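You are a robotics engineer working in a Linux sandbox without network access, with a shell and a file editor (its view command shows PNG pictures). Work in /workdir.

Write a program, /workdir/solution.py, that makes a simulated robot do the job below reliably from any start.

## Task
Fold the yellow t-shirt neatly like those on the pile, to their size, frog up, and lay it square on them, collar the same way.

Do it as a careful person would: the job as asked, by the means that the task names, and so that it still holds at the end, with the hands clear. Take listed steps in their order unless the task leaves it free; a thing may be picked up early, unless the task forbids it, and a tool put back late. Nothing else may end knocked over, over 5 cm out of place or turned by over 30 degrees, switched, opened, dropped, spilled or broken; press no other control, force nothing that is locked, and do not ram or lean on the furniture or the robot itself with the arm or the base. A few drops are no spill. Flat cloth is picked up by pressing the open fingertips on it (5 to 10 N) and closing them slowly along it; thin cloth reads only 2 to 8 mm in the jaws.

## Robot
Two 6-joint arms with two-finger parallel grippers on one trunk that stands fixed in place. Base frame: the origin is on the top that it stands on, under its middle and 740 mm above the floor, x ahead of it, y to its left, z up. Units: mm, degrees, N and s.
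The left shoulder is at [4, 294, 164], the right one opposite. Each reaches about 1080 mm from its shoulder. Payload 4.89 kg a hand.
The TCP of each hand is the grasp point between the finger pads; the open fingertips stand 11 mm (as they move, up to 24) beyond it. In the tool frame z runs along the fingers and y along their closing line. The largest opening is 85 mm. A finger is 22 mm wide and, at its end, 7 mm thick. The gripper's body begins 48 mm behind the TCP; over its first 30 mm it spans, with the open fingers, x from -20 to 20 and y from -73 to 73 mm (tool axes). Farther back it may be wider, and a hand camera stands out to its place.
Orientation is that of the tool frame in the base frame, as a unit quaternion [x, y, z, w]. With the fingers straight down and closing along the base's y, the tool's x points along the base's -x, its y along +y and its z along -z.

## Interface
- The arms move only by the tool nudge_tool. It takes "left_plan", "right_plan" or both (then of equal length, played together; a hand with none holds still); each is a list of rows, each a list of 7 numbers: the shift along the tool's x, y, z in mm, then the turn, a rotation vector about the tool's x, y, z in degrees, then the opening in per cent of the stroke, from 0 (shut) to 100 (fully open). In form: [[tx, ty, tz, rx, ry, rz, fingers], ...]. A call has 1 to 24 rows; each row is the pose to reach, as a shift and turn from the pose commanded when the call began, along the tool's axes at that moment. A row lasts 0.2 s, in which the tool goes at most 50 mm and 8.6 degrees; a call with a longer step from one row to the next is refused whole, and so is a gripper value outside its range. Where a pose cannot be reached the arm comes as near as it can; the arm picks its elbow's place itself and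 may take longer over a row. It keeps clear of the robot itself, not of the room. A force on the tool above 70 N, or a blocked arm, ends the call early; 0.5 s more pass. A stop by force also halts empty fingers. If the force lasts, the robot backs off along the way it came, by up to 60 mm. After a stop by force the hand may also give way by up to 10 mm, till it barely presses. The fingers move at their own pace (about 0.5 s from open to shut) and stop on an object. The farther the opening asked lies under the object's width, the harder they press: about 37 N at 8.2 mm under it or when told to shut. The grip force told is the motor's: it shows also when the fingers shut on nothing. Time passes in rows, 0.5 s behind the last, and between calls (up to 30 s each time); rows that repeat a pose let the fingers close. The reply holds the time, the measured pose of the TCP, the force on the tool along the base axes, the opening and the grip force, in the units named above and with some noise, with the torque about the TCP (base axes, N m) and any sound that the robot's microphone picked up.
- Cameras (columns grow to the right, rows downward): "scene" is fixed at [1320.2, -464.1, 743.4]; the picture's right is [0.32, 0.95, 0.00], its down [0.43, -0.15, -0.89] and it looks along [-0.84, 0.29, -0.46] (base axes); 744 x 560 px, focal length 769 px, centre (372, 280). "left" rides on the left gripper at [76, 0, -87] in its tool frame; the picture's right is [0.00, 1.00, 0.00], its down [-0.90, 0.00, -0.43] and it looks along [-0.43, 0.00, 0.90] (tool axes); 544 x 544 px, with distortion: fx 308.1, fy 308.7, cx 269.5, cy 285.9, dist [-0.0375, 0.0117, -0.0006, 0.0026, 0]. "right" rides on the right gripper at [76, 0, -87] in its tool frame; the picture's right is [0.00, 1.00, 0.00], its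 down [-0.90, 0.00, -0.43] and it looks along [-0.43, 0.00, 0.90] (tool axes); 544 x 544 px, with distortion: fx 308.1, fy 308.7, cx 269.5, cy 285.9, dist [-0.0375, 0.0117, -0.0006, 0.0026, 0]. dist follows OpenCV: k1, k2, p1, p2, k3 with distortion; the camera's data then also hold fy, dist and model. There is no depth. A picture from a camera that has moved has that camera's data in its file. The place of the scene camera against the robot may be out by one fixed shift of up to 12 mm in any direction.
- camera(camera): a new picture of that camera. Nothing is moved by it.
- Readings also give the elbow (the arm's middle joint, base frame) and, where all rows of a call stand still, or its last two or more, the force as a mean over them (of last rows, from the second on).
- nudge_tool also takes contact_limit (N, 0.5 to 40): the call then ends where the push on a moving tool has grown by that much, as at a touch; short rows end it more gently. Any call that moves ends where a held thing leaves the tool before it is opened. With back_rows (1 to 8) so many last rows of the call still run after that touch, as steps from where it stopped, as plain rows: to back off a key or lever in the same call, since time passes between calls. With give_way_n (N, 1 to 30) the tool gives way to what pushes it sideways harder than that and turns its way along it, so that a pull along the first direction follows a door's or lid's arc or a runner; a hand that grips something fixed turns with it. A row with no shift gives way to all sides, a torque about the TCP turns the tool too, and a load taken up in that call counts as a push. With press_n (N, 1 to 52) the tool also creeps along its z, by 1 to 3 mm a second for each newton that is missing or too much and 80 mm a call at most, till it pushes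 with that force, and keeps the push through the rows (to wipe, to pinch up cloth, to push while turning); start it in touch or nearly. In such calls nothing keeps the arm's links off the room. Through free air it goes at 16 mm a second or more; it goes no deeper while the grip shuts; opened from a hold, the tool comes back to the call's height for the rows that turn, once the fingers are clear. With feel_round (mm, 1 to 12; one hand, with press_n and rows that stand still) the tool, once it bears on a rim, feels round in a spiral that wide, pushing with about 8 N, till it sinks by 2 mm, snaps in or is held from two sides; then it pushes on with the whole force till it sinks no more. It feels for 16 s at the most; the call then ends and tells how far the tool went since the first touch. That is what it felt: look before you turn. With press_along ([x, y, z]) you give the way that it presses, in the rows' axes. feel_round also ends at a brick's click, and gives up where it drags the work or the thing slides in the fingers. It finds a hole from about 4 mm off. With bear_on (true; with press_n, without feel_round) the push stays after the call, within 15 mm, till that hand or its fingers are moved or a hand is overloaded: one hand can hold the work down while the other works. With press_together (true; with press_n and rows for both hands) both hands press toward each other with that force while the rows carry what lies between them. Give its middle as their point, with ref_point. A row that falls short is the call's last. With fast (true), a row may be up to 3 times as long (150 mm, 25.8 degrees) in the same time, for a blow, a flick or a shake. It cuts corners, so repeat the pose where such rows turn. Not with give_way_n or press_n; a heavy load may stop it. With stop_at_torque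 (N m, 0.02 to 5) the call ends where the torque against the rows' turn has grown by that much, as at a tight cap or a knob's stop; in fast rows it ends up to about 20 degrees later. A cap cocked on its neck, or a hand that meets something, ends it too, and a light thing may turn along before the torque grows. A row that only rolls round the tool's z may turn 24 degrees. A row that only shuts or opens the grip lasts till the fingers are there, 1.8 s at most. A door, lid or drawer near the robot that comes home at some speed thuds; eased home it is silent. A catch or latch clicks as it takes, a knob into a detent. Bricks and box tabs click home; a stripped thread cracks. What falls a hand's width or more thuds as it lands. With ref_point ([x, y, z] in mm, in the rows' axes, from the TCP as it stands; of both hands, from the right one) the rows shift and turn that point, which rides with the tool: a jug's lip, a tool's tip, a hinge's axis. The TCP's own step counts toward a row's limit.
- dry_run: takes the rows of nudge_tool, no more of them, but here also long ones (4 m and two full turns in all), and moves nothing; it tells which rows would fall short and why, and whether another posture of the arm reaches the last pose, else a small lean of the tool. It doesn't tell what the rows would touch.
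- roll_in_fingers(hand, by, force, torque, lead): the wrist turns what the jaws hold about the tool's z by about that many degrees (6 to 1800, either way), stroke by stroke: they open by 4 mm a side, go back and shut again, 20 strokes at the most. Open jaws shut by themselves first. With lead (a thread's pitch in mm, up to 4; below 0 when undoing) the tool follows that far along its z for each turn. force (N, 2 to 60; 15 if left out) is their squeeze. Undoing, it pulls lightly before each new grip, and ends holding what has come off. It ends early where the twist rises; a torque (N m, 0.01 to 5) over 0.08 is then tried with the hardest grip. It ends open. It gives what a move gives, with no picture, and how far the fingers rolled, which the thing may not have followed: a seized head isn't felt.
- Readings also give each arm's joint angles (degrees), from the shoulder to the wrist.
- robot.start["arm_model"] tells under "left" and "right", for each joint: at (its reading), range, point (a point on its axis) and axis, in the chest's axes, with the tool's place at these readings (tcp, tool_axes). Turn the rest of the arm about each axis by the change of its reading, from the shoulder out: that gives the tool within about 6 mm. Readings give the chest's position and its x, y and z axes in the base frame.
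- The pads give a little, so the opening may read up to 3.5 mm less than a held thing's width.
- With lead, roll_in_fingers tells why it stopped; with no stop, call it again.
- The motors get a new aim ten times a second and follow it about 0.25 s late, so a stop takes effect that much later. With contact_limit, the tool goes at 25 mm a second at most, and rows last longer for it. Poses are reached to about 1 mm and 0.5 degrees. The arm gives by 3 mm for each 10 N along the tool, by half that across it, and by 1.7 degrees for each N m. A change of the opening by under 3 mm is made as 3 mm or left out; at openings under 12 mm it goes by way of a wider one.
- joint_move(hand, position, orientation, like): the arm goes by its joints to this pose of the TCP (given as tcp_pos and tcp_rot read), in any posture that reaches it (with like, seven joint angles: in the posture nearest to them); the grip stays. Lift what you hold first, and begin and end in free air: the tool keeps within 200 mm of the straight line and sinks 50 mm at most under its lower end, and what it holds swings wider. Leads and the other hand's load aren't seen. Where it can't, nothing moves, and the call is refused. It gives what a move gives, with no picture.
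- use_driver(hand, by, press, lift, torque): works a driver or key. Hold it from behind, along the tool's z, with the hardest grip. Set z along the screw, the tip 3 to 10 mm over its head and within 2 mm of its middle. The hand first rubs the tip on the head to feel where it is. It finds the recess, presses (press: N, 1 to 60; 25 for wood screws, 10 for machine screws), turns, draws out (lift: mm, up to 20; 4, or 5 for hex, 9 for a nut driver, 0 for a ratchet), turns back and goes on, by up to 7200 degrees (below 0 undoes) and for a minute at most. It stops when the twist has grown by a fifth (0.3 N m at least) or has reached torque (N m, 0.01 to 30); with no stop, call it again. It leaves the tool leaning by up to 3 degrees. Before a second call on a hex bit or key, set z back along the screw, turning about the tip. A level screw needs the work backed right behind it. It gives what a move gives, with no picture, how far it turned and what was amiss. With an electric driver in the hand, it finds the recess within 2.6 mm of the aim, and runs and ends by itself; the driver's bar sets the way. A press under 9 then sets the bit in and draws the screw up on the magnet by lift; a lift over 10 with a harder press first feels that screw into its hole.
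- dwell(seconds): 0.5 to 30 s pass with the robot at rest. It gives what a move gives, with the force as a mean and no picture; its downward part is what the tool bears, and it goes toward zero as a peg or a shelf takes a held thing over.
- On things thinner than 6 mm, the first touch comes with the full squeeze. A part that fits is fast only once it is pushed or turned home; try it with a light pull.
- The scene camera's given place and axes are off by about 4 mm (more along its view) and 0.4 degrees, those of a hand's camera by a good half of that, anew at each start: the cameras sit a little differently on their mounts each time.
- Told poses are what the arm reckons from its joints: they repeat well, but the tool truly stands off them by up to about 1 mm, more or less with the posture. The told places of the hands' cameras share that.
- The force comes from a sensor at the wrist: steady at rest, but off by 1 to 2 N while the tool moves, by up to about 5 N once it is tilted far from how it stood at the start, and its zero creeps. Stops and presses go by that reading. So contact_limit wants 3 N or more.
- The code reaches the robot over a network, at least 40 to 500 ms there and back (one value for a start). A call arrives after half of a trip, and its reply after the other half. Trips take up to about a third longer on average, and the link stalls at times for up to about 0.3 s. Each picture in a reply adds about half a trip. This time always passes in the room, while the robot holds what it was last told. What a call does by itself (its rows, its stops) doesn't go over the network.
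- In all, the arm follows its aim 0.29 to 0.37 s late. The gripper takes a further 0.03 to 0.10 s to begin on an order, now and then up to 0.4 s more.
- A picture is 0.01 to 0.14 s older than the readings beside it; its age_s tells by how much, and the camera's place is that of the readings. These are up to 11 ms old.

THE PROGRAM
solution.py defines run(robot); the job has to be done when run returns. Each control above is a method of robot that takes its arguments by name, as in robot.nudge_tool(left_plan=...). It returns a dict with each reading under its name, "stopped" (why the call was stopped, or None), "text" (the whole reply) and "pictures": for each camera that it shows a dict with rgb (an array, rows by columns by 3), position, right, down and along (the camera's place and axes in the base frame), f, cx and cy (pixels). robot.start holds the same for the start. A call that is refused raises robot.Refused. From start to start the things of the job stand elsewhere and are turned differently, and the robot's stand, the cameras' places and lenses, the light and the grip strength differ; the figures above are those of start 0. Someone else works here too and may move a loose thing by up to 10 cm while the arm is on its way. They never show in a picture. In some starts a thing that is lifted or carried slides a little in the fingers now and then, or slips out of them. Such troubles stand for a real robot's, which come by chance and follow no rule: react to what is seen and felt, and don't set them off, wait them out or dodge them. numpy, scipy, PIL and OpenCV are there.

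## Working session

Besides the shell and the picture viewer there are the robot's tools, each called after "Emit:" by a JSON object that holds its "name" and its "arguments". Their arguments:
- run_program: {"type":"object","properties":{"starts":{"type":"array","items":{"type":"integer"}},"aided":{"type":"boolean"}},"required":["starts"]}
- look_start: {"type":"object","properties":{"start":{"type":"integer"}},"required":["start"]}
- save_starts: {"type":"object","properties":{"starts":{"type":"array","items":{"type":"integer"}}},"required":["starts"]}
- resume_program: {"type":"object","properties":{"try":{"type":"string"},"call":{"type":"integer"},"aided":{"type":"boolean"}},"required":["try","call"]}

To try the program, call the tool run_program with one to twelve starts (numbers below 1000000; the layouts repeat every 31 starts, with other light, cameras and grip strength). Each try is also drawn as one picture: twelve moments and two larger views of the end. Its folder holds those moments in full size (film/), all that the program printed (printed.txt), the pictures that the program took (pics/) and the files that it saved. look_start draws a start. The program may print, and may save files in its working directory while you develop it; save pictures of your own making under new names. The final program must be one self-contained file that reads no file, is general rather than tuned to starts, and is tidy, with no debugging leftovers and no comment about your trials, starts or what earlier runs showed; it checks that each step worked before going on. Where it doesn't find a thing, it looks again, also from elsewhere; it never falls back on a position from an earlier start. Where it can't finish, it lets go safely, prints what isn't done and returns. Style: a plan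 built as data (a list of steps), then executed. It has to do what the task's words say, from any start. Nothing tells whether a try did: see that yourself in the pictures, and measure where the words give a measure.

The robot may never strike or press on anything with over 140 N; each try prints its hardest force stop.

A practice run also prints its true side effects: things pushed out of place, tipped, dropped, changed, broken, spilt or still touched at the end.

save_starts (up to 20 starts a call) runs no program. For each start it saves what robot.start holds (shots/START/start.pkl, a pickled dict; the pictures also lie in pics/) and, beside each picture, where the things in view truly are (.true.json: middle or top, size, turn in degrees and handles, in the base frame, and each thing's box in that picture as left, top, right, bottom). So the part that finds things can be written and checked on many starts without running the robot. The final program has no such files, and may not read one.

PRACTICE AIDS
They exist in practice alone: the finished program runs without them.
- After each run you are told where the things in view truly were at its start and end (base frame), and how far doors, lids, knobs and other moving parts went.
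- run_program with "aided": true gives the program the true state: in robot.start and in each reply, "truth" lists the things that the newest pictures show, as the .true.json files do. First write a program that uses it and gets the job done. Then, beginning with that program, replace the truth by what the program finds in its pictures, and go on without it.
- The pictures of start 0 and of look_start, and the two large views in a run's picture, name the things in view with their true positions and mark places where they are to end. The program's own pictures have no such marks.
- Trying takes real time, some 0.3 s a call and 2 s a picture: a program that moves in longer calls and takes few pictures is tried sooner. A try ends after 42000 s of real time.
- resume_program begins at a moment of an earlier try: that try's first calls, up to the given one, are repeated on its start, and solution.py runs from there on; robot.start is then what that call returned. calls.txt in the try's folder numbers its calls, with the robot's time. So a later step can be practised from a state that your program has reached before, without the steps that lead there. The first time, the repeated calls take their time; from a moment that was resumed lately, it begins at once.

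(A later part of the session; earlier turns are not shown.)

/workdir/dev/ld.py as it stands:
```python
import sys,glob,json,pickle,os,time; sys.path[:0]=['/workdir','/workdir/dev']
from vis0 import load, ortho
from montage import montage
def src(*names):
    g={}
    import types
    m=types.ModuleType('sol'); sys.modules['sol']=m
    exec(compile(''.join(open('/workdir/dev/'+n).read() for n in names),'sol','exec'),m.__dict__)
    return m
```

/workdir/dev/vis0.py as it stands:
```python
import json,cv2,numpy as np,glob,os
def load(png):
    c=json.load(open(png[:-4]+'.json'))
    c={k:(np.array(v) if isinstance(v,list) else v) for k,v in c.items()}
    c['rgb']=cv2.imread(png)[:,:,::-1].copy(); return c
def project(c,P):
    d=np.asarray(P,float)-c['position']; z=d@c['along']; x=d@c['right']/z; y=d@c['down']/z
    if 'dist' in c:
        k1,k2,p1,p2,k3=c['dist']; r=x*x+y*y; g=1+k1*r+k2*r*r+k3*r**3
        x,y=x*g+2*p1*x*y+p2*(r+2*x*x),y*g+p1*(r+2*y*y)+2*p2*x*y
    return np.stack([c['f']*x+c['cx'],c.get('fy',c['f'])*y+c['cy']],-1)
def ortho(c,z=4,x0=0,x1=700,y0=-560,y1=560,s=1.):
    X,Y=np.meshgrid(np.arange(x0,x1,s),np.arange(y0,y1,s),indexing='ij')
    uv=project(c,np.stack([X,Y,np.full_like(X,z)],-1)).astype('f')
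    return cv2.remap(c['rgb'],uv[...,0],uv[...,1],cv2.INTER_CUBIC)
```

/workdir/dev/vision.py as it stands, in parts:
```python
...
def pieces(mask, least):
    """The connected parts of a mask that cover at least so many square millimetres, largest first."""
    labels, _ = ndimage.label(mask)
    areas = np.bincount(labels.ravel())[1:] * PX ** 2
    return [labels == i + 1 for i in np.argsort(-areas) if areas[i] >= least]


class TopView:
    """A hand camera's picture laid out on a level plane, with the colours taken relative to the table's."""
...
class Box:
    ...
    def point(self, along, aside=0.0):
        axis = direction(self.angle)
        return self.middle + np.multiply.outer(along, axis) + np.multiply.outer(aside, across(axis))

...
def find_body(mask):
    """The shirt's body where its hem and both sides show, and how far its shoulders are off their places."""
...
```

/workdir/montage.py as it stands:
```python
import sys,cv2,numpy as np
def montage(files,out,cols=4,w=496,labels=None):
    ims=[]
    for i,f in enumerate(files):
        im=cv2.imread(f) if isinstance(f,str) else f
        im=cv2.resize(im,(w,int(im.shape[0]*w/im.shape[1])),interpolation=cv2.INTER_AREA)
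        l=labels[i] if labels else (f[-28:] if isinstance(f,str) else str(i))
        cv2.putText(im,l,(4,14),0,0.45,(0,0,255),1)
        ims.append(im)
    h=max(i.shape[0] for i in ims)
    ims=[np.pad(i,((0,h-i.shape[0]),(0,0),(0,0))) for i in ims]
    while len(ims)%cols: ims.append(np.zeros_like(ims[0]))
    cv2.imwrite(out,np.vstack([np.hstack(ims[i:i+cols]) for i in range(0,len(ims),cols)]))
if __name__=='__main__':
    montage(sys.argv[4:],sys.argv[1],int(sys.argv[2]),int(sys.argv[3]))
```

View /workdir/view/b.png

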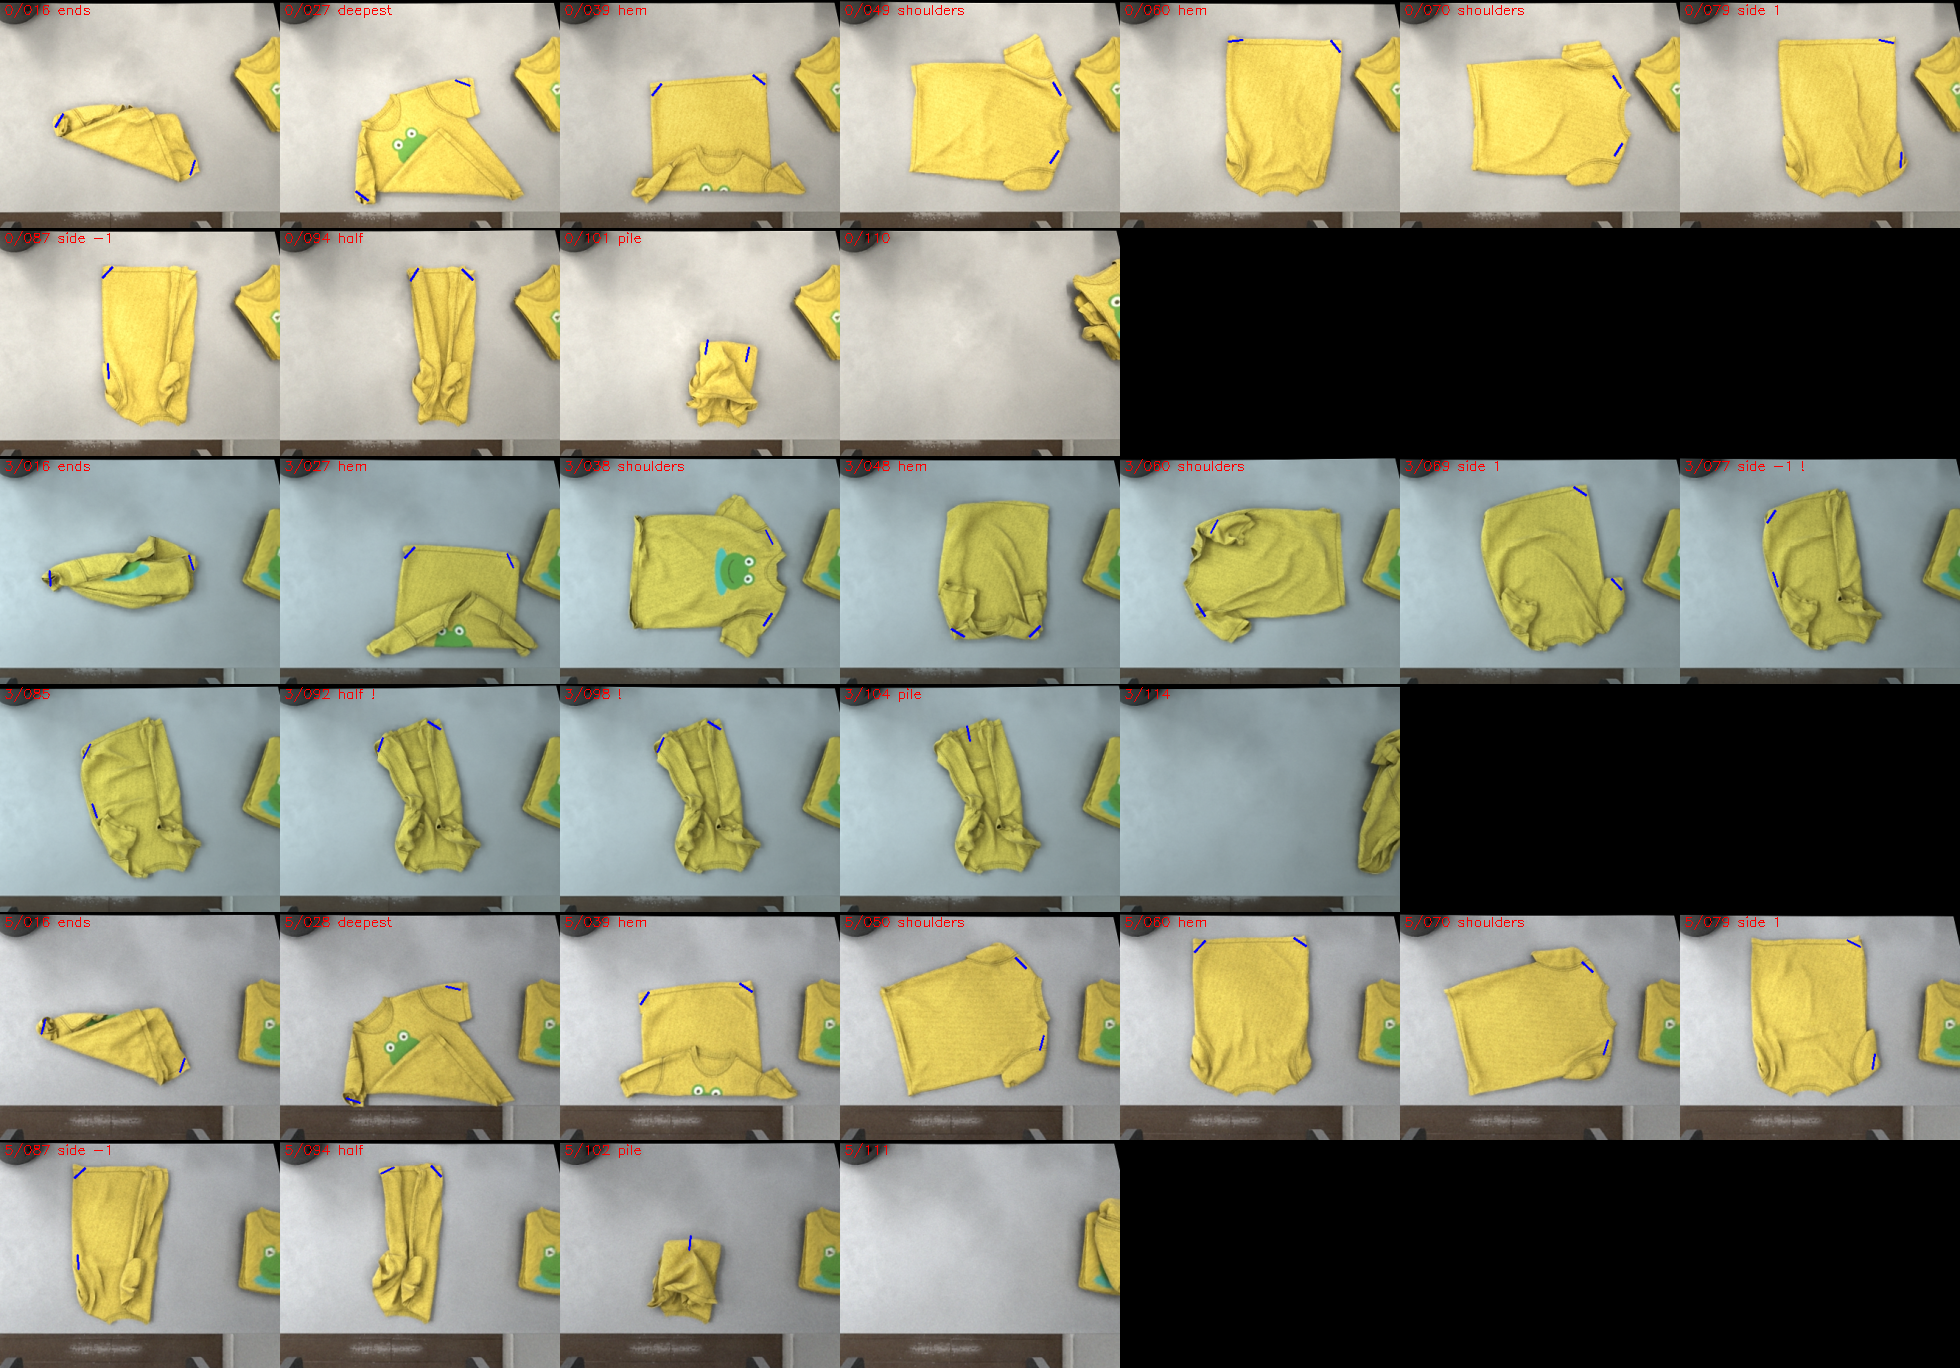

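View /workdir/view/a.png

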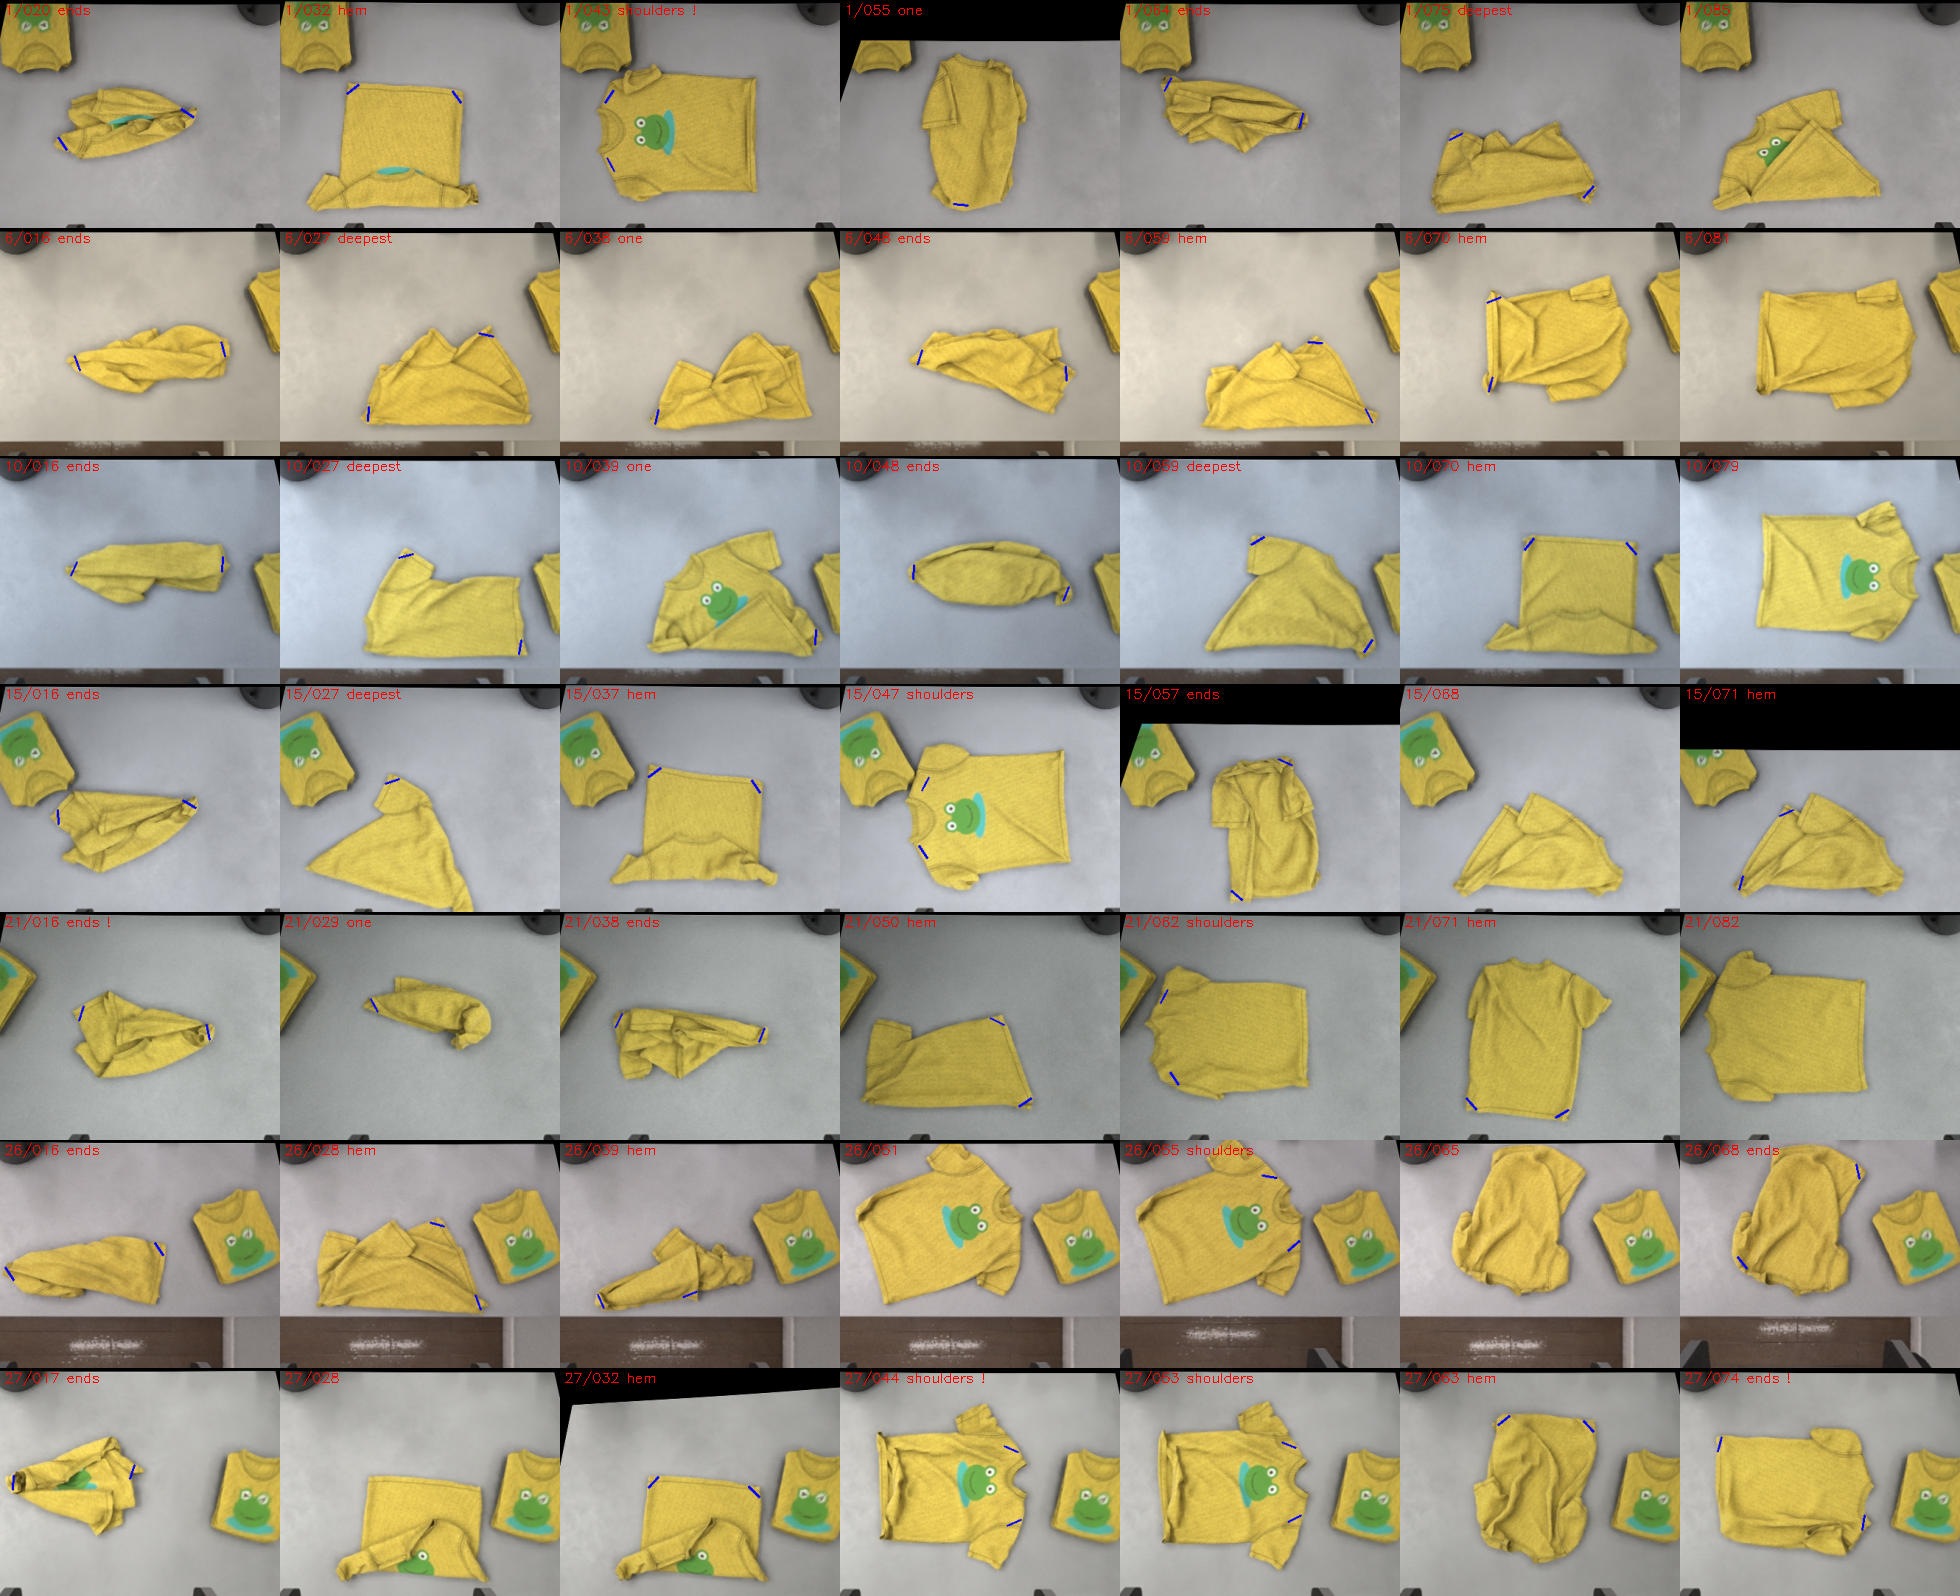

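```bash
cd /workdir && python3 dev/seq.py 6 runs/008_start22:1; cp view/a.png view/b.png; ls runs/008_start0/pics runs/008_start5/pics | grep png | tail -60 | tr '\n' ' ' | cut -c1-1500; python3 - <<'E'
import glob,sys
sys.path.insert(0,'.')
from montage import montage
F=[]
for n in (0,5):
    L=sorted(glob.glob(f'runs/008_start{n}/pics/*.png')); F+=[L[-4],L[-3],L[-1]]
montage(F,'view/a.png',3,620)
E
grep -A60 "STEP side 1" runs/008_start0/log.txt | cut -c1-160
```

```text
000_scene.png 002_left.png 003_right.png 005_left.png 006_right.png 015_left.png 016_right.png 026_left.png 027_right.png 038_left.png 039_right.png 048_left.png 049_right.png 059_left.png 060_right.png 069_left.png 070_right.png 078_left.png 079_right.png 086_left.png 087_right.png 093_left.png 094_right.png 100_left.png 101_right.png 106_scene.png 109_left.png 110_right.png 111_scene.png 000_left.png 000_right.png 000_scene.png 002_left.png 003_right.png 005_left.png 006_right.png 015_left.png 016_right.png 027_left.png 028_right.png 038_left.png 039_right.png 049_left.png 050_right.png 059_left.png 060_right.png 069_left.png 070_right.png 078_left.png 079_right.png 085_left.png 087_right.png 093_left.png 094_right.png 101_left.png 102_right.png 107_scene.png 110_left.png 111_right.png 112_scene.png 
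STEP side 1
take cost 339 room 13 {'right': (array([183.6,  99.7]), -13), 'left': (array([505.1, 140. ]), 87)}
#58 t=179.6 (+4.8) real=25 rows=15  
      left tip [505.7 139.8   6. ] yaw 87 lean [ 0.2 -0.2] F [-0.8, 0.1, 1.9] w 32.4 gf 0.4
      right tip [183.6  99.2   4.9] yaw -13 lean [0.1 0.2] F [-0.2, -0.2, -0.2] w 31.6 gf 0.0
#59 t=186.1 (+6.5) real=405 rows=4 {'press_n': 7.0} 
      left tip [505.9 139.3   5.2] yaw 87 lean [0.2 0.2] F [-0.9, -0.1, 7.0] w 4.4 gf 37.3
      right tip [184.4  99.4   2.8] yaw -13 lean [-0.1 -0.1] F [-0.4, 0.3, 7.0] w 2.4 gf 6.5
#60 t=189.3 (+3.2) real=131 rows=12  
      left tip [511.  -33.6  87.5] yaw 87 lean [  0.2 -26.9] F [-0.3, 0.6, -1.1] w 24.4 gf 0.0
      right tip [186.5  -3.3  91.1] yaw -13 lean [ -0.1 -26.9] F [-1.7, -0.5, -1.7] w 24.4 gf 0.1
#61 t=192.7 (+3.4) real=11 rows=13  
      left tip [377.9 287.6 397.1] yaw -0 lean [11.8  0.1] F [-0.1, 0.6, -0.3] w 85.2 gf 0.0
      right tip [ 475.9 -170.   478. ] yaw -0 lean [11.9 -0.1] F [-0.4, -0.1, -0.6] w 85.2 gf 0.0
#62 pic left {"top_z": 45.0, "own_corners": [[179.0, -179.0, 7.0], [183.0, 31.0, 15.0], [515.0, 15.0, 19.0], [483.0, -136.0, 1.0]], "lies_open": 0.66, "neck": [
#63 pic right {"top_z": 45.0, "own_corners": [[179.0, -179.0, 7.0], [183.0, 31.0, 15.0], [515.0, 15.0, 19.0], [483.0, -136.0, 1.0]], "lies_open": 0.66, "neck": 
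profile 1 [ 18.   16.9  15.2   7.5   5.9  -1.8  -9.6 -15.2 -20.9]
STEP side -1
take cost 340 room 27 {'left': (array([ 190.7, -167.4]), 47), 'right': (array([ 459.4, -166. ]), -88)}
#64 t=197.2 (+4.5) real=33 rows=15  
      left tip [ 190.8 -167.     5.9] yaw 48 lean [3.5 3.8] F [-0.6, 0.0, 0.2] w 32.0 gf 0.1
      right tip [ 459.8 -165.8    5.3] yaw -88 lean [ 0.  -0.2] F [-0.6, -0.5, 1.1] w 32.0 gf 0.1
#65 t=203.5 (+6.3) real=468 rows=4 {'press_n': 7.0} 
      left tip [ 191.7 -168.7    2.9] yaw 48 lean [3.1 3.9] F [2.1, 0.0, 6.7] w 4.8 gf 5.1
      right tip [ 459.4 -165.5    4.6] yaw -88 lean [0.2 0.2] F [-1.4, -1.0, 6.1] w 4.0 gf 36.8
#66 t=206.7 (+3.2) real=210 rows=12  
      left tip [186.6 -65.3  87.3] yaw 47 lean [-0.  18.1] F [-0.5, 0.3, -1.1] w 24.0 gf 0.1
      right tip [454.7 -38.1  85. ] yaw -88 lean [-0.1 18.3] F [0.5, 0.4, 0.4] w 23.6 gf 0.2
#67 t=210.1 (+3.4) real=25 rows=13  
      left tip [378.3 287.2 397.6] yaw 0 lean [11.8  0.4] F [-0.8, 0.6, -1.0] w 85.2 gf 0.1
      right tip [ 476.4 -169.8  477.7] yaw 0 lean [12.  -0.2] F [-0.2, 0.2, -1.6] w 85.2 gf 0.1
#68 pic left {"top_z": 45.0, "own_corners": [[190.0, -113.0, 21.0], [184.0, 24.0, 15.0], [516.0, 18.0, 18.0], [474.0, -81.0, 9.0]], "lies_open": 0.45, "neck": [
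#69 pic right {"top_z": 45.0, "own_corners": [[190.0, -113.0, 21.0], [184.0, 24.0, 15.0], [516.0, 18.0, 18.0], [474.0, -81.0, 9.0]], "lies_open": 0.45, "neck": 
profile -1 [ -8.2 -16.8 -20.8 -21.4 -27.7 -32.5 -10.9 -12.6 -23.8]
STEP half
strip Box(middle=array([385.3, -18.5]), angle=0.044452819299721114, length=np.float64(413.20475248461526), width=np.float64(167.9430362971403), height=8.0)
take cost 349 room 12 {'left': (array([197.2,  48.6]), -46), 'right': (array([197.2, -94.7]), 58)}
#70 t=214.8 (+4.7) real=32 rows=14  
      left tip [197.4  48.3  10.9] yaw -46 lean [-3.4  3.7] F [-0.2, -0.1, 0.3] w 32.0 gf 0.1
      right tip [196.8 -94.7  10.2] yaw 57 lean [0.  0.2] F [-0.2, -0.5, 0.2] w 32.4 gf 0.1
#71 t=216.9 (+2.1) real=117 rows=4 {'press_n': 7.0} 
      left tip [198.7  47.5   4.1] yaw -46 lean [-3.6  3.8] F [-1.1, 1.1, 5.7] w 2.8 gf 37.1
      right tip [197.9 -95.1   5. ] yaw 57 lean [-0.1 -0.1] F [0.5, 0.6, 6.2] w 3.6 gf 36.3
#72 t=221.5 (+4.6) real=184 rows=19  
      left tip [574.8  48.4  99.6] yaw -46 lean [27.2  0.1] F [0.7, 0.1, -0.6] w 23.6 gf 0.2
      right tip [573.7 -94.3  99.1] yaw 58 lean [27.2 -9. ] F [-0.3, 0.4, -2.6] w 24.4 gf 0.0
#73 t=224.4 (+2.9) real=8 rows=10  
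      left tip [378.6 288.  397.1] yaw 0 lean [12.2  0.1] F [-0.1, -0.2, -0.6] w 84.8 gf 0.0
      right tip [ 475.6 -169.7  477.8] yaw 0 lean [11.9 -0.2] F [-0.4, 0.2, -1.5] w 85.2 gf 0.1
#74 pic left {"top_z": 70.0, "own_corners": [[546.0, -117.0, 15.0], [566.0, 23.0, 34.0], [518.0, 17.0, 11.0], [476.0, -87.0, 7.0]], "lies_open": 0.24, "neck": [
#75 pic right {"top_z": 70.0, "own_corners": [[546.0, -117.0, 15.0], [566.0, 23.0, 34.0], [518.0, 17.0, 11.0], [476.0, -87.0, 7.0]], "lies_open": 0.24, "neck": 
STEP pile
packet Box(middle=array([486.9, -21.4]), angle=-9.955547180700279, length=np.float64(216.64063412362617), width=np.float64(157.0063310843959), height=20.0)
take cost 1837 room 8 {'left': (array([413.7,  48.8]), -100), 'right': (array([394.1, -62.5]), 80)}
#76 t=230.2 (+5.8) real=24 rows=16  
      left tip [413.9  48.9  20.9] yaw -100 lean [0.8 5. ] F [-0.3, 0.0, -0.1] w 32.0 gf 0.1
      right tip [394.4 -63.   23.7] yaw 80 lean [ -3.7 -19.6] F [-0.9, -1.0, -0.8] w 31.6 gf 0.1
#77 t=233.7 (+3.5) real=132 rows=4 {'press_n': 7.0} 
      left tip [414.1  47.3   8.1] yaw -100 lean [0.7 5.1] F [-1.8, 0.5, 7.2] w 2.0 gf 36.6
      right tip [395.2 -57.7  12.3] yaw 80 lean [ -3.8 -19.5] F [-1.3, -2.2, 5.2] w 2.8 gf 36.7
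#78 t=238.6 (+4.9) real=229 rows=19  
```

View /workdir/view/b.png

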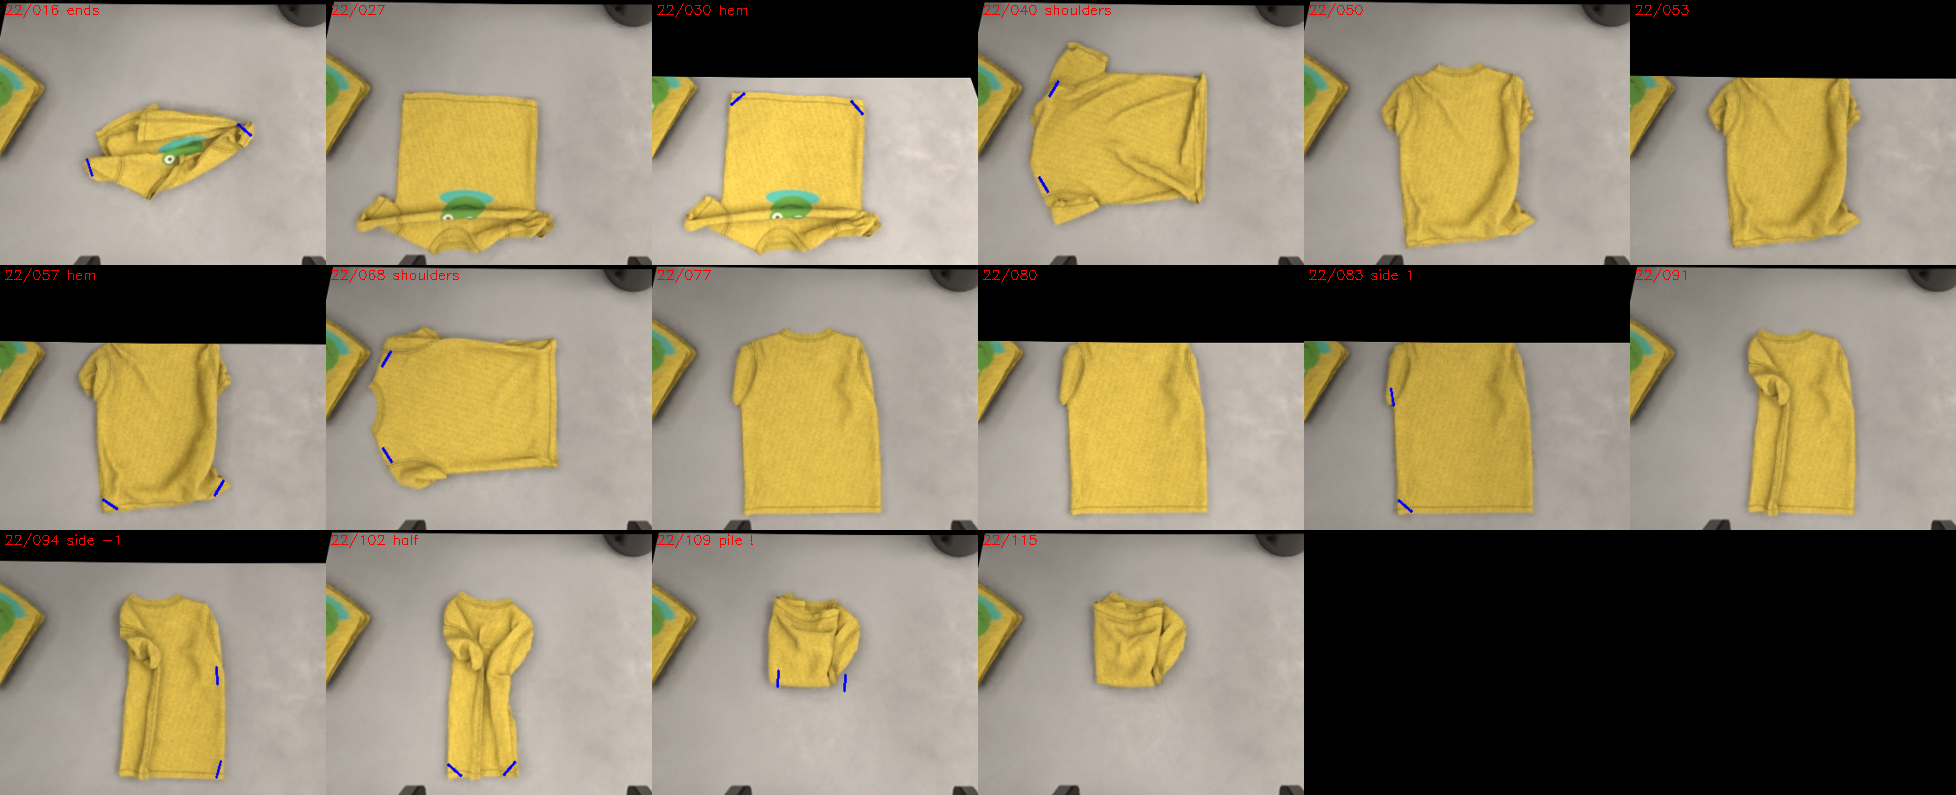

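View /workdir/view/a.png

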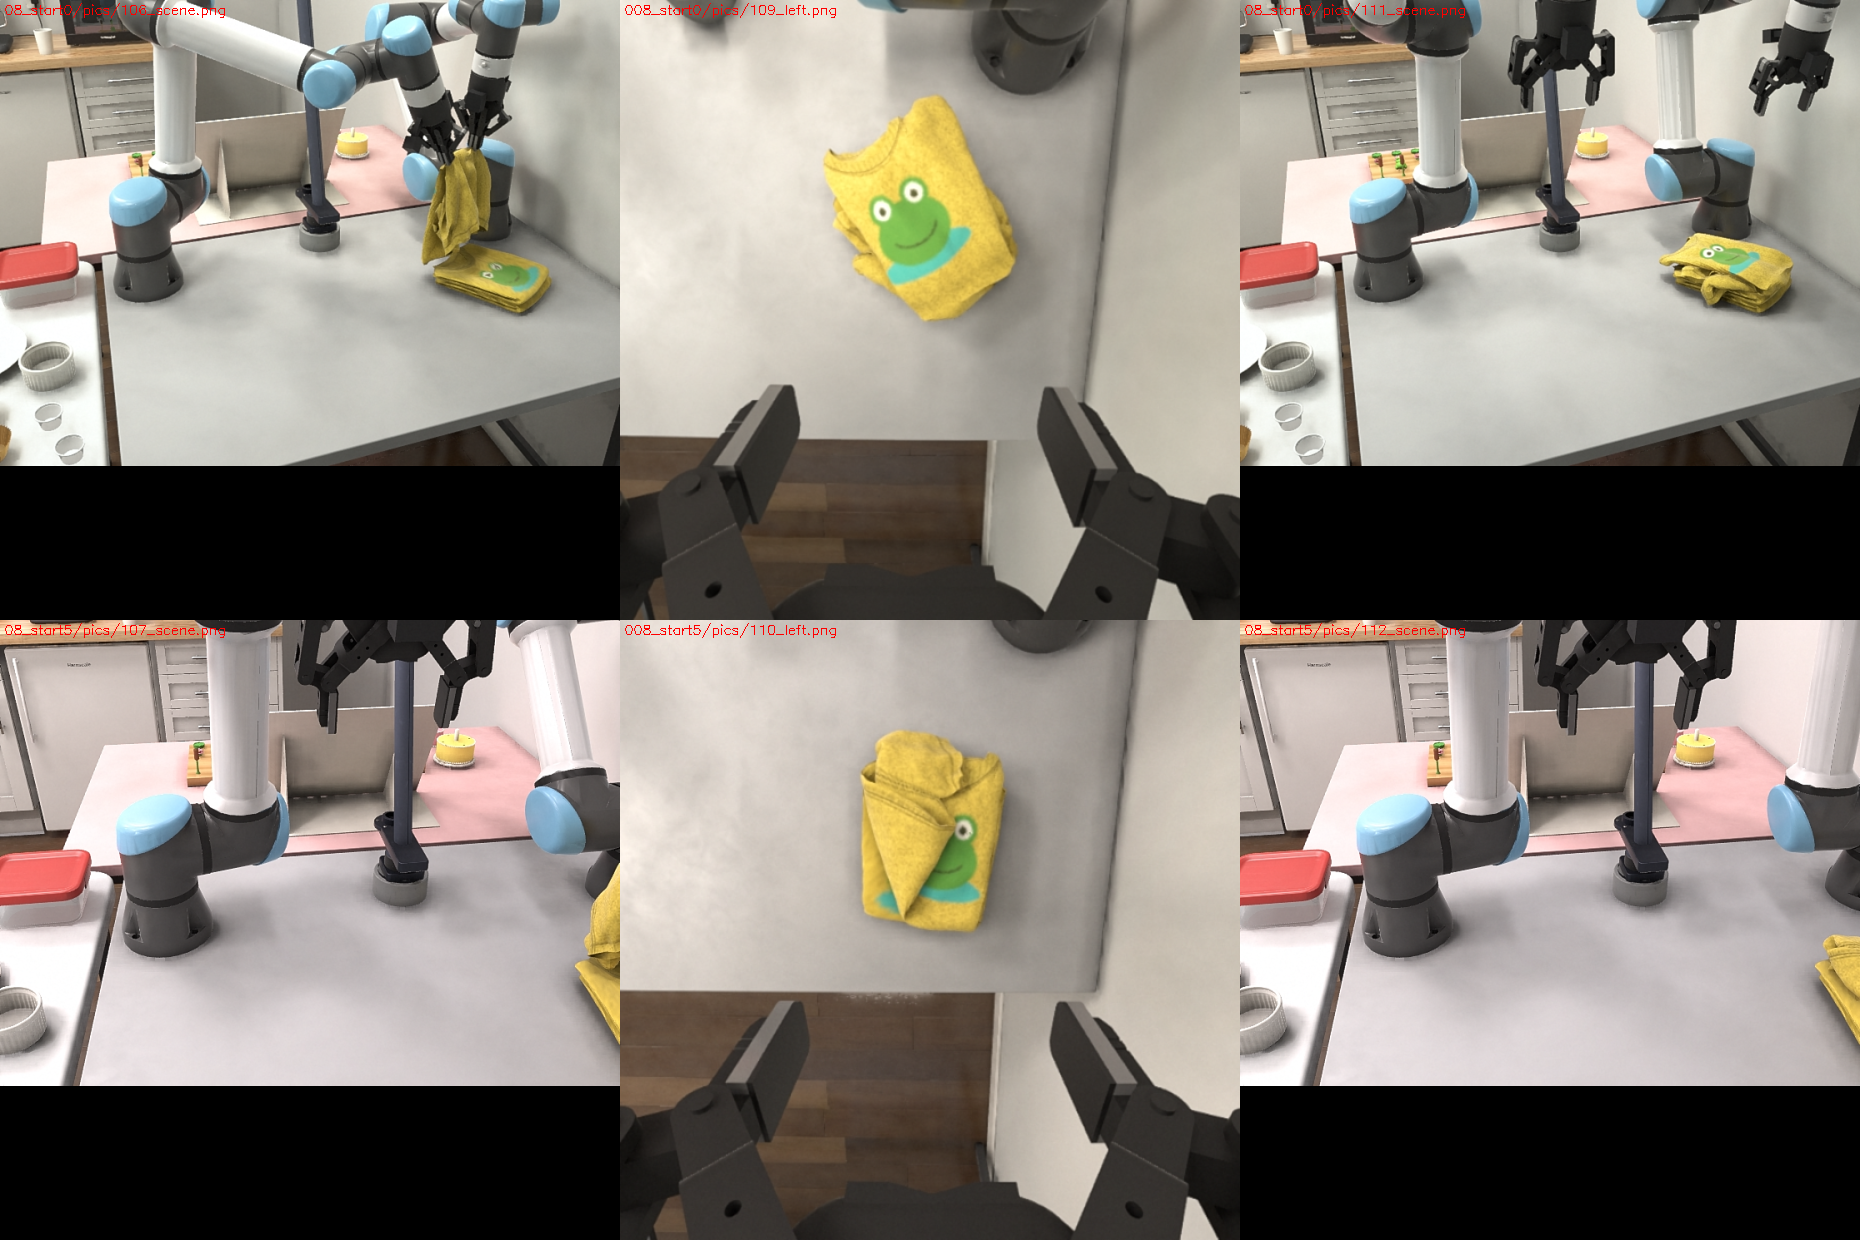

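```bash
cd /workdir && cat > dev/body.py <<'E'
# body.py cols run:pic ... : ortho in the shirt's own frame
import sys; sys.path.insert(0,'/workdir/dev')
from ld import *
from vis0 import project
import numpy as np, cv2
S=src('core.py','vision.py')
def framed(g,b=None,along=(-245,245),aside=270,s=1.,z=4.):
    c=load(g)
    if b is None:
        v=S.TopView(c,4.); b=[x for x in (S.find_body(m)[0] for m in S.pieces(v.cloth,30000)) if x]
        b=b[0] if b else None
    if b is None: return np.zeros((100,100,3),'u1'),None
    A,B=np.meshgrid(np.arange(along[1],along[0],-s),np.arange(aside,-aside,-s),indexing='ij')
    P=b.point(A,B); uv=project(c,np.dstack([P,np.full_like(A,z)])).astype('f')
    return cv2.remap(c['rgb'],uv[...,0],uv[...,1],cv2.INTER_CUBIC)[:,:,::-1].copy(),b
if __name__=='__main__':
    ims=[];lab=[]
    for a in sys.argv[2:]:
        d,n=a.split(':'); g=glob.glob(f'runs/{d}/pics/{int(n):03d}_*.png')[0]
        ims.append(framed(g)[0]); lab.append(a)
    montage(ims,'view/a.png',int(sys.argv[1]),min(540,1960//int(sys.argv[1])),lab)
E
python3 dev/body.py 4 008_start0:49 008_start0:70 008_start3:38 008_start5:50 008_start1:43 008_start10:79 008_start21:62 008_start21:82 008_start22:40 008_start22:68 008_start27:44 008_start5:70; for n in 5 3; do grep -A12 "STEP pile" runs/008_start$n/log.txt | cut -c1-140; done; which gcc cc clang tcc g++; python3 -c "import numba" 
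```

```text
STEP pile
packet Box(middle=array([ 443.5, -120.7]), angle=-8.368646037116065, length=np.float64(207.677532933431), width=np.float64(161.9213303708466
take cost 364 room 9 {'left': (array([ 350.6, -107. ]), 82)}
#76 t=256.7 (+6.4) real=26 rows=16  
      left tip [ 351.4 -106.7   26.1] yaw 81 lean [-45.2   1.9] F [1.8, -1.3, 2.7] w 49.7 gf 0.1
      right tip [ 476.6 -170.2  478.3] yaw 0 lean [12.  -0.1] F [0.6, 0.2, -0.1] w 84.8 gf 0.0
#77 t=259.3 (+2.6) real=61 rows=5 {'press_n': 7.0} 
      left tip [ 355.7 -107.1    7.3] yaw 82 lean [-45.7   1.6] F [2.7, -2.0, 11.3] w 5.7 gf 40.7
#78 t=264.5 (+5.2) real=151 rows=21  
      left tip [278.9 289.9 264.8] yaw 82 lean [-0.1  0.2] F [0.3, -0.7, -0.6] w 5.1 gf 40.8
#79 pic scene {"top_z": 285.0, "own_corners": [[299.0, 203.0, 69.0], [295.0, 314.0, 88.0], [280.0, 331.0, 119.0], [253.0, 294.0, 19.0]], "li
#80 t=270.3 (+5.8) real=128 rows=21  
      left tip [507.8 258.8 139.2] yaw 82 lean [18.   0.2] F [-0.1, 0.1, -0.8] w 30.0 gf 0.0
STEP pile
packet Box(middle=array([379.4, -72.5]), angle=12.603961045874797, length=np.float64(385.28778362354205), width=np.float64(195.4611777746053
take cost 224 room 20 {'left': (array([ 205. , -111.5]), -77)}
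#79 t=247.7 (+5.5) real=13 rows=15  
      left tip [ 204.5 -110.5   14.1] yaw -78 lean [-20.   -4.2] F [-0.4, 0.3, 0.3] w 49.5 gf 0.1
      right tip [ 477.1 -169.6  478.3] yaw 0 lean [11.7 -1.1] F [0.4, 0.0, 0.0] w 84.6 gf 0.0
#80 t=250.2 (+2.5) real=47 rows=4 {'press_n': 7.0} 
      left tip [ 206.7 -109.7    1.9] yaw -78 lean [-19.9  -4.4] F [-2.5, 2.6, 11.4] w 2.3 gf 42.5
#81 t=255.6 (+5.4) real=131 rows=22  
      left tip [251.8 334.5 444.3] yaw -112 lean [-0.2  0.1] F [-0.2, -0.5, -0.9] w 2.3 gf 42.4
#82 pic scene {"top_z": 457.0, "own_corners": [[208.0, 357.0, 312.0], [225.0, 387.0, 332.0], [287.0, 389.0, 72.0], [291.0, 201.0, 79.0]], "l
#83 t=260.2 (+4.6) real=104 rows=16  
      left tip [516.5 228.5 193. ] yaw -113 lean [ 30.8 -13. ] F [-1.7, 0.8, -0.9] w 2.3 gf 42.8which: no gcc in (/usr/local/sbin:/usr/local/bin:/usr/sbin:/usr/bin:/sbin:/bin)
which: no cc in (/usr/local/sbin:/usr/local/bin:/usr/sbin:/usr/bin:/sbin:/bin)
which: no clang in (/usr/local/sbin:/usr/local/bin:/usr/sbin:/usr/bin:/sbin:/bin)
which: no tcc in (/usr/local/sbin:/usr/local/bin:/usr/sbin:/usr/bin:/sbin:/bin)
which: no g++ in (/usr/local/sbin:/usr/local/bin:/usr/sbin:/usr/bin:/sbin:/bin)
Traceback (most recent call last):
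  File "<string>", line 1, in <module>
    import numba
ModuleNotFoundError: No module named 'numba'
```

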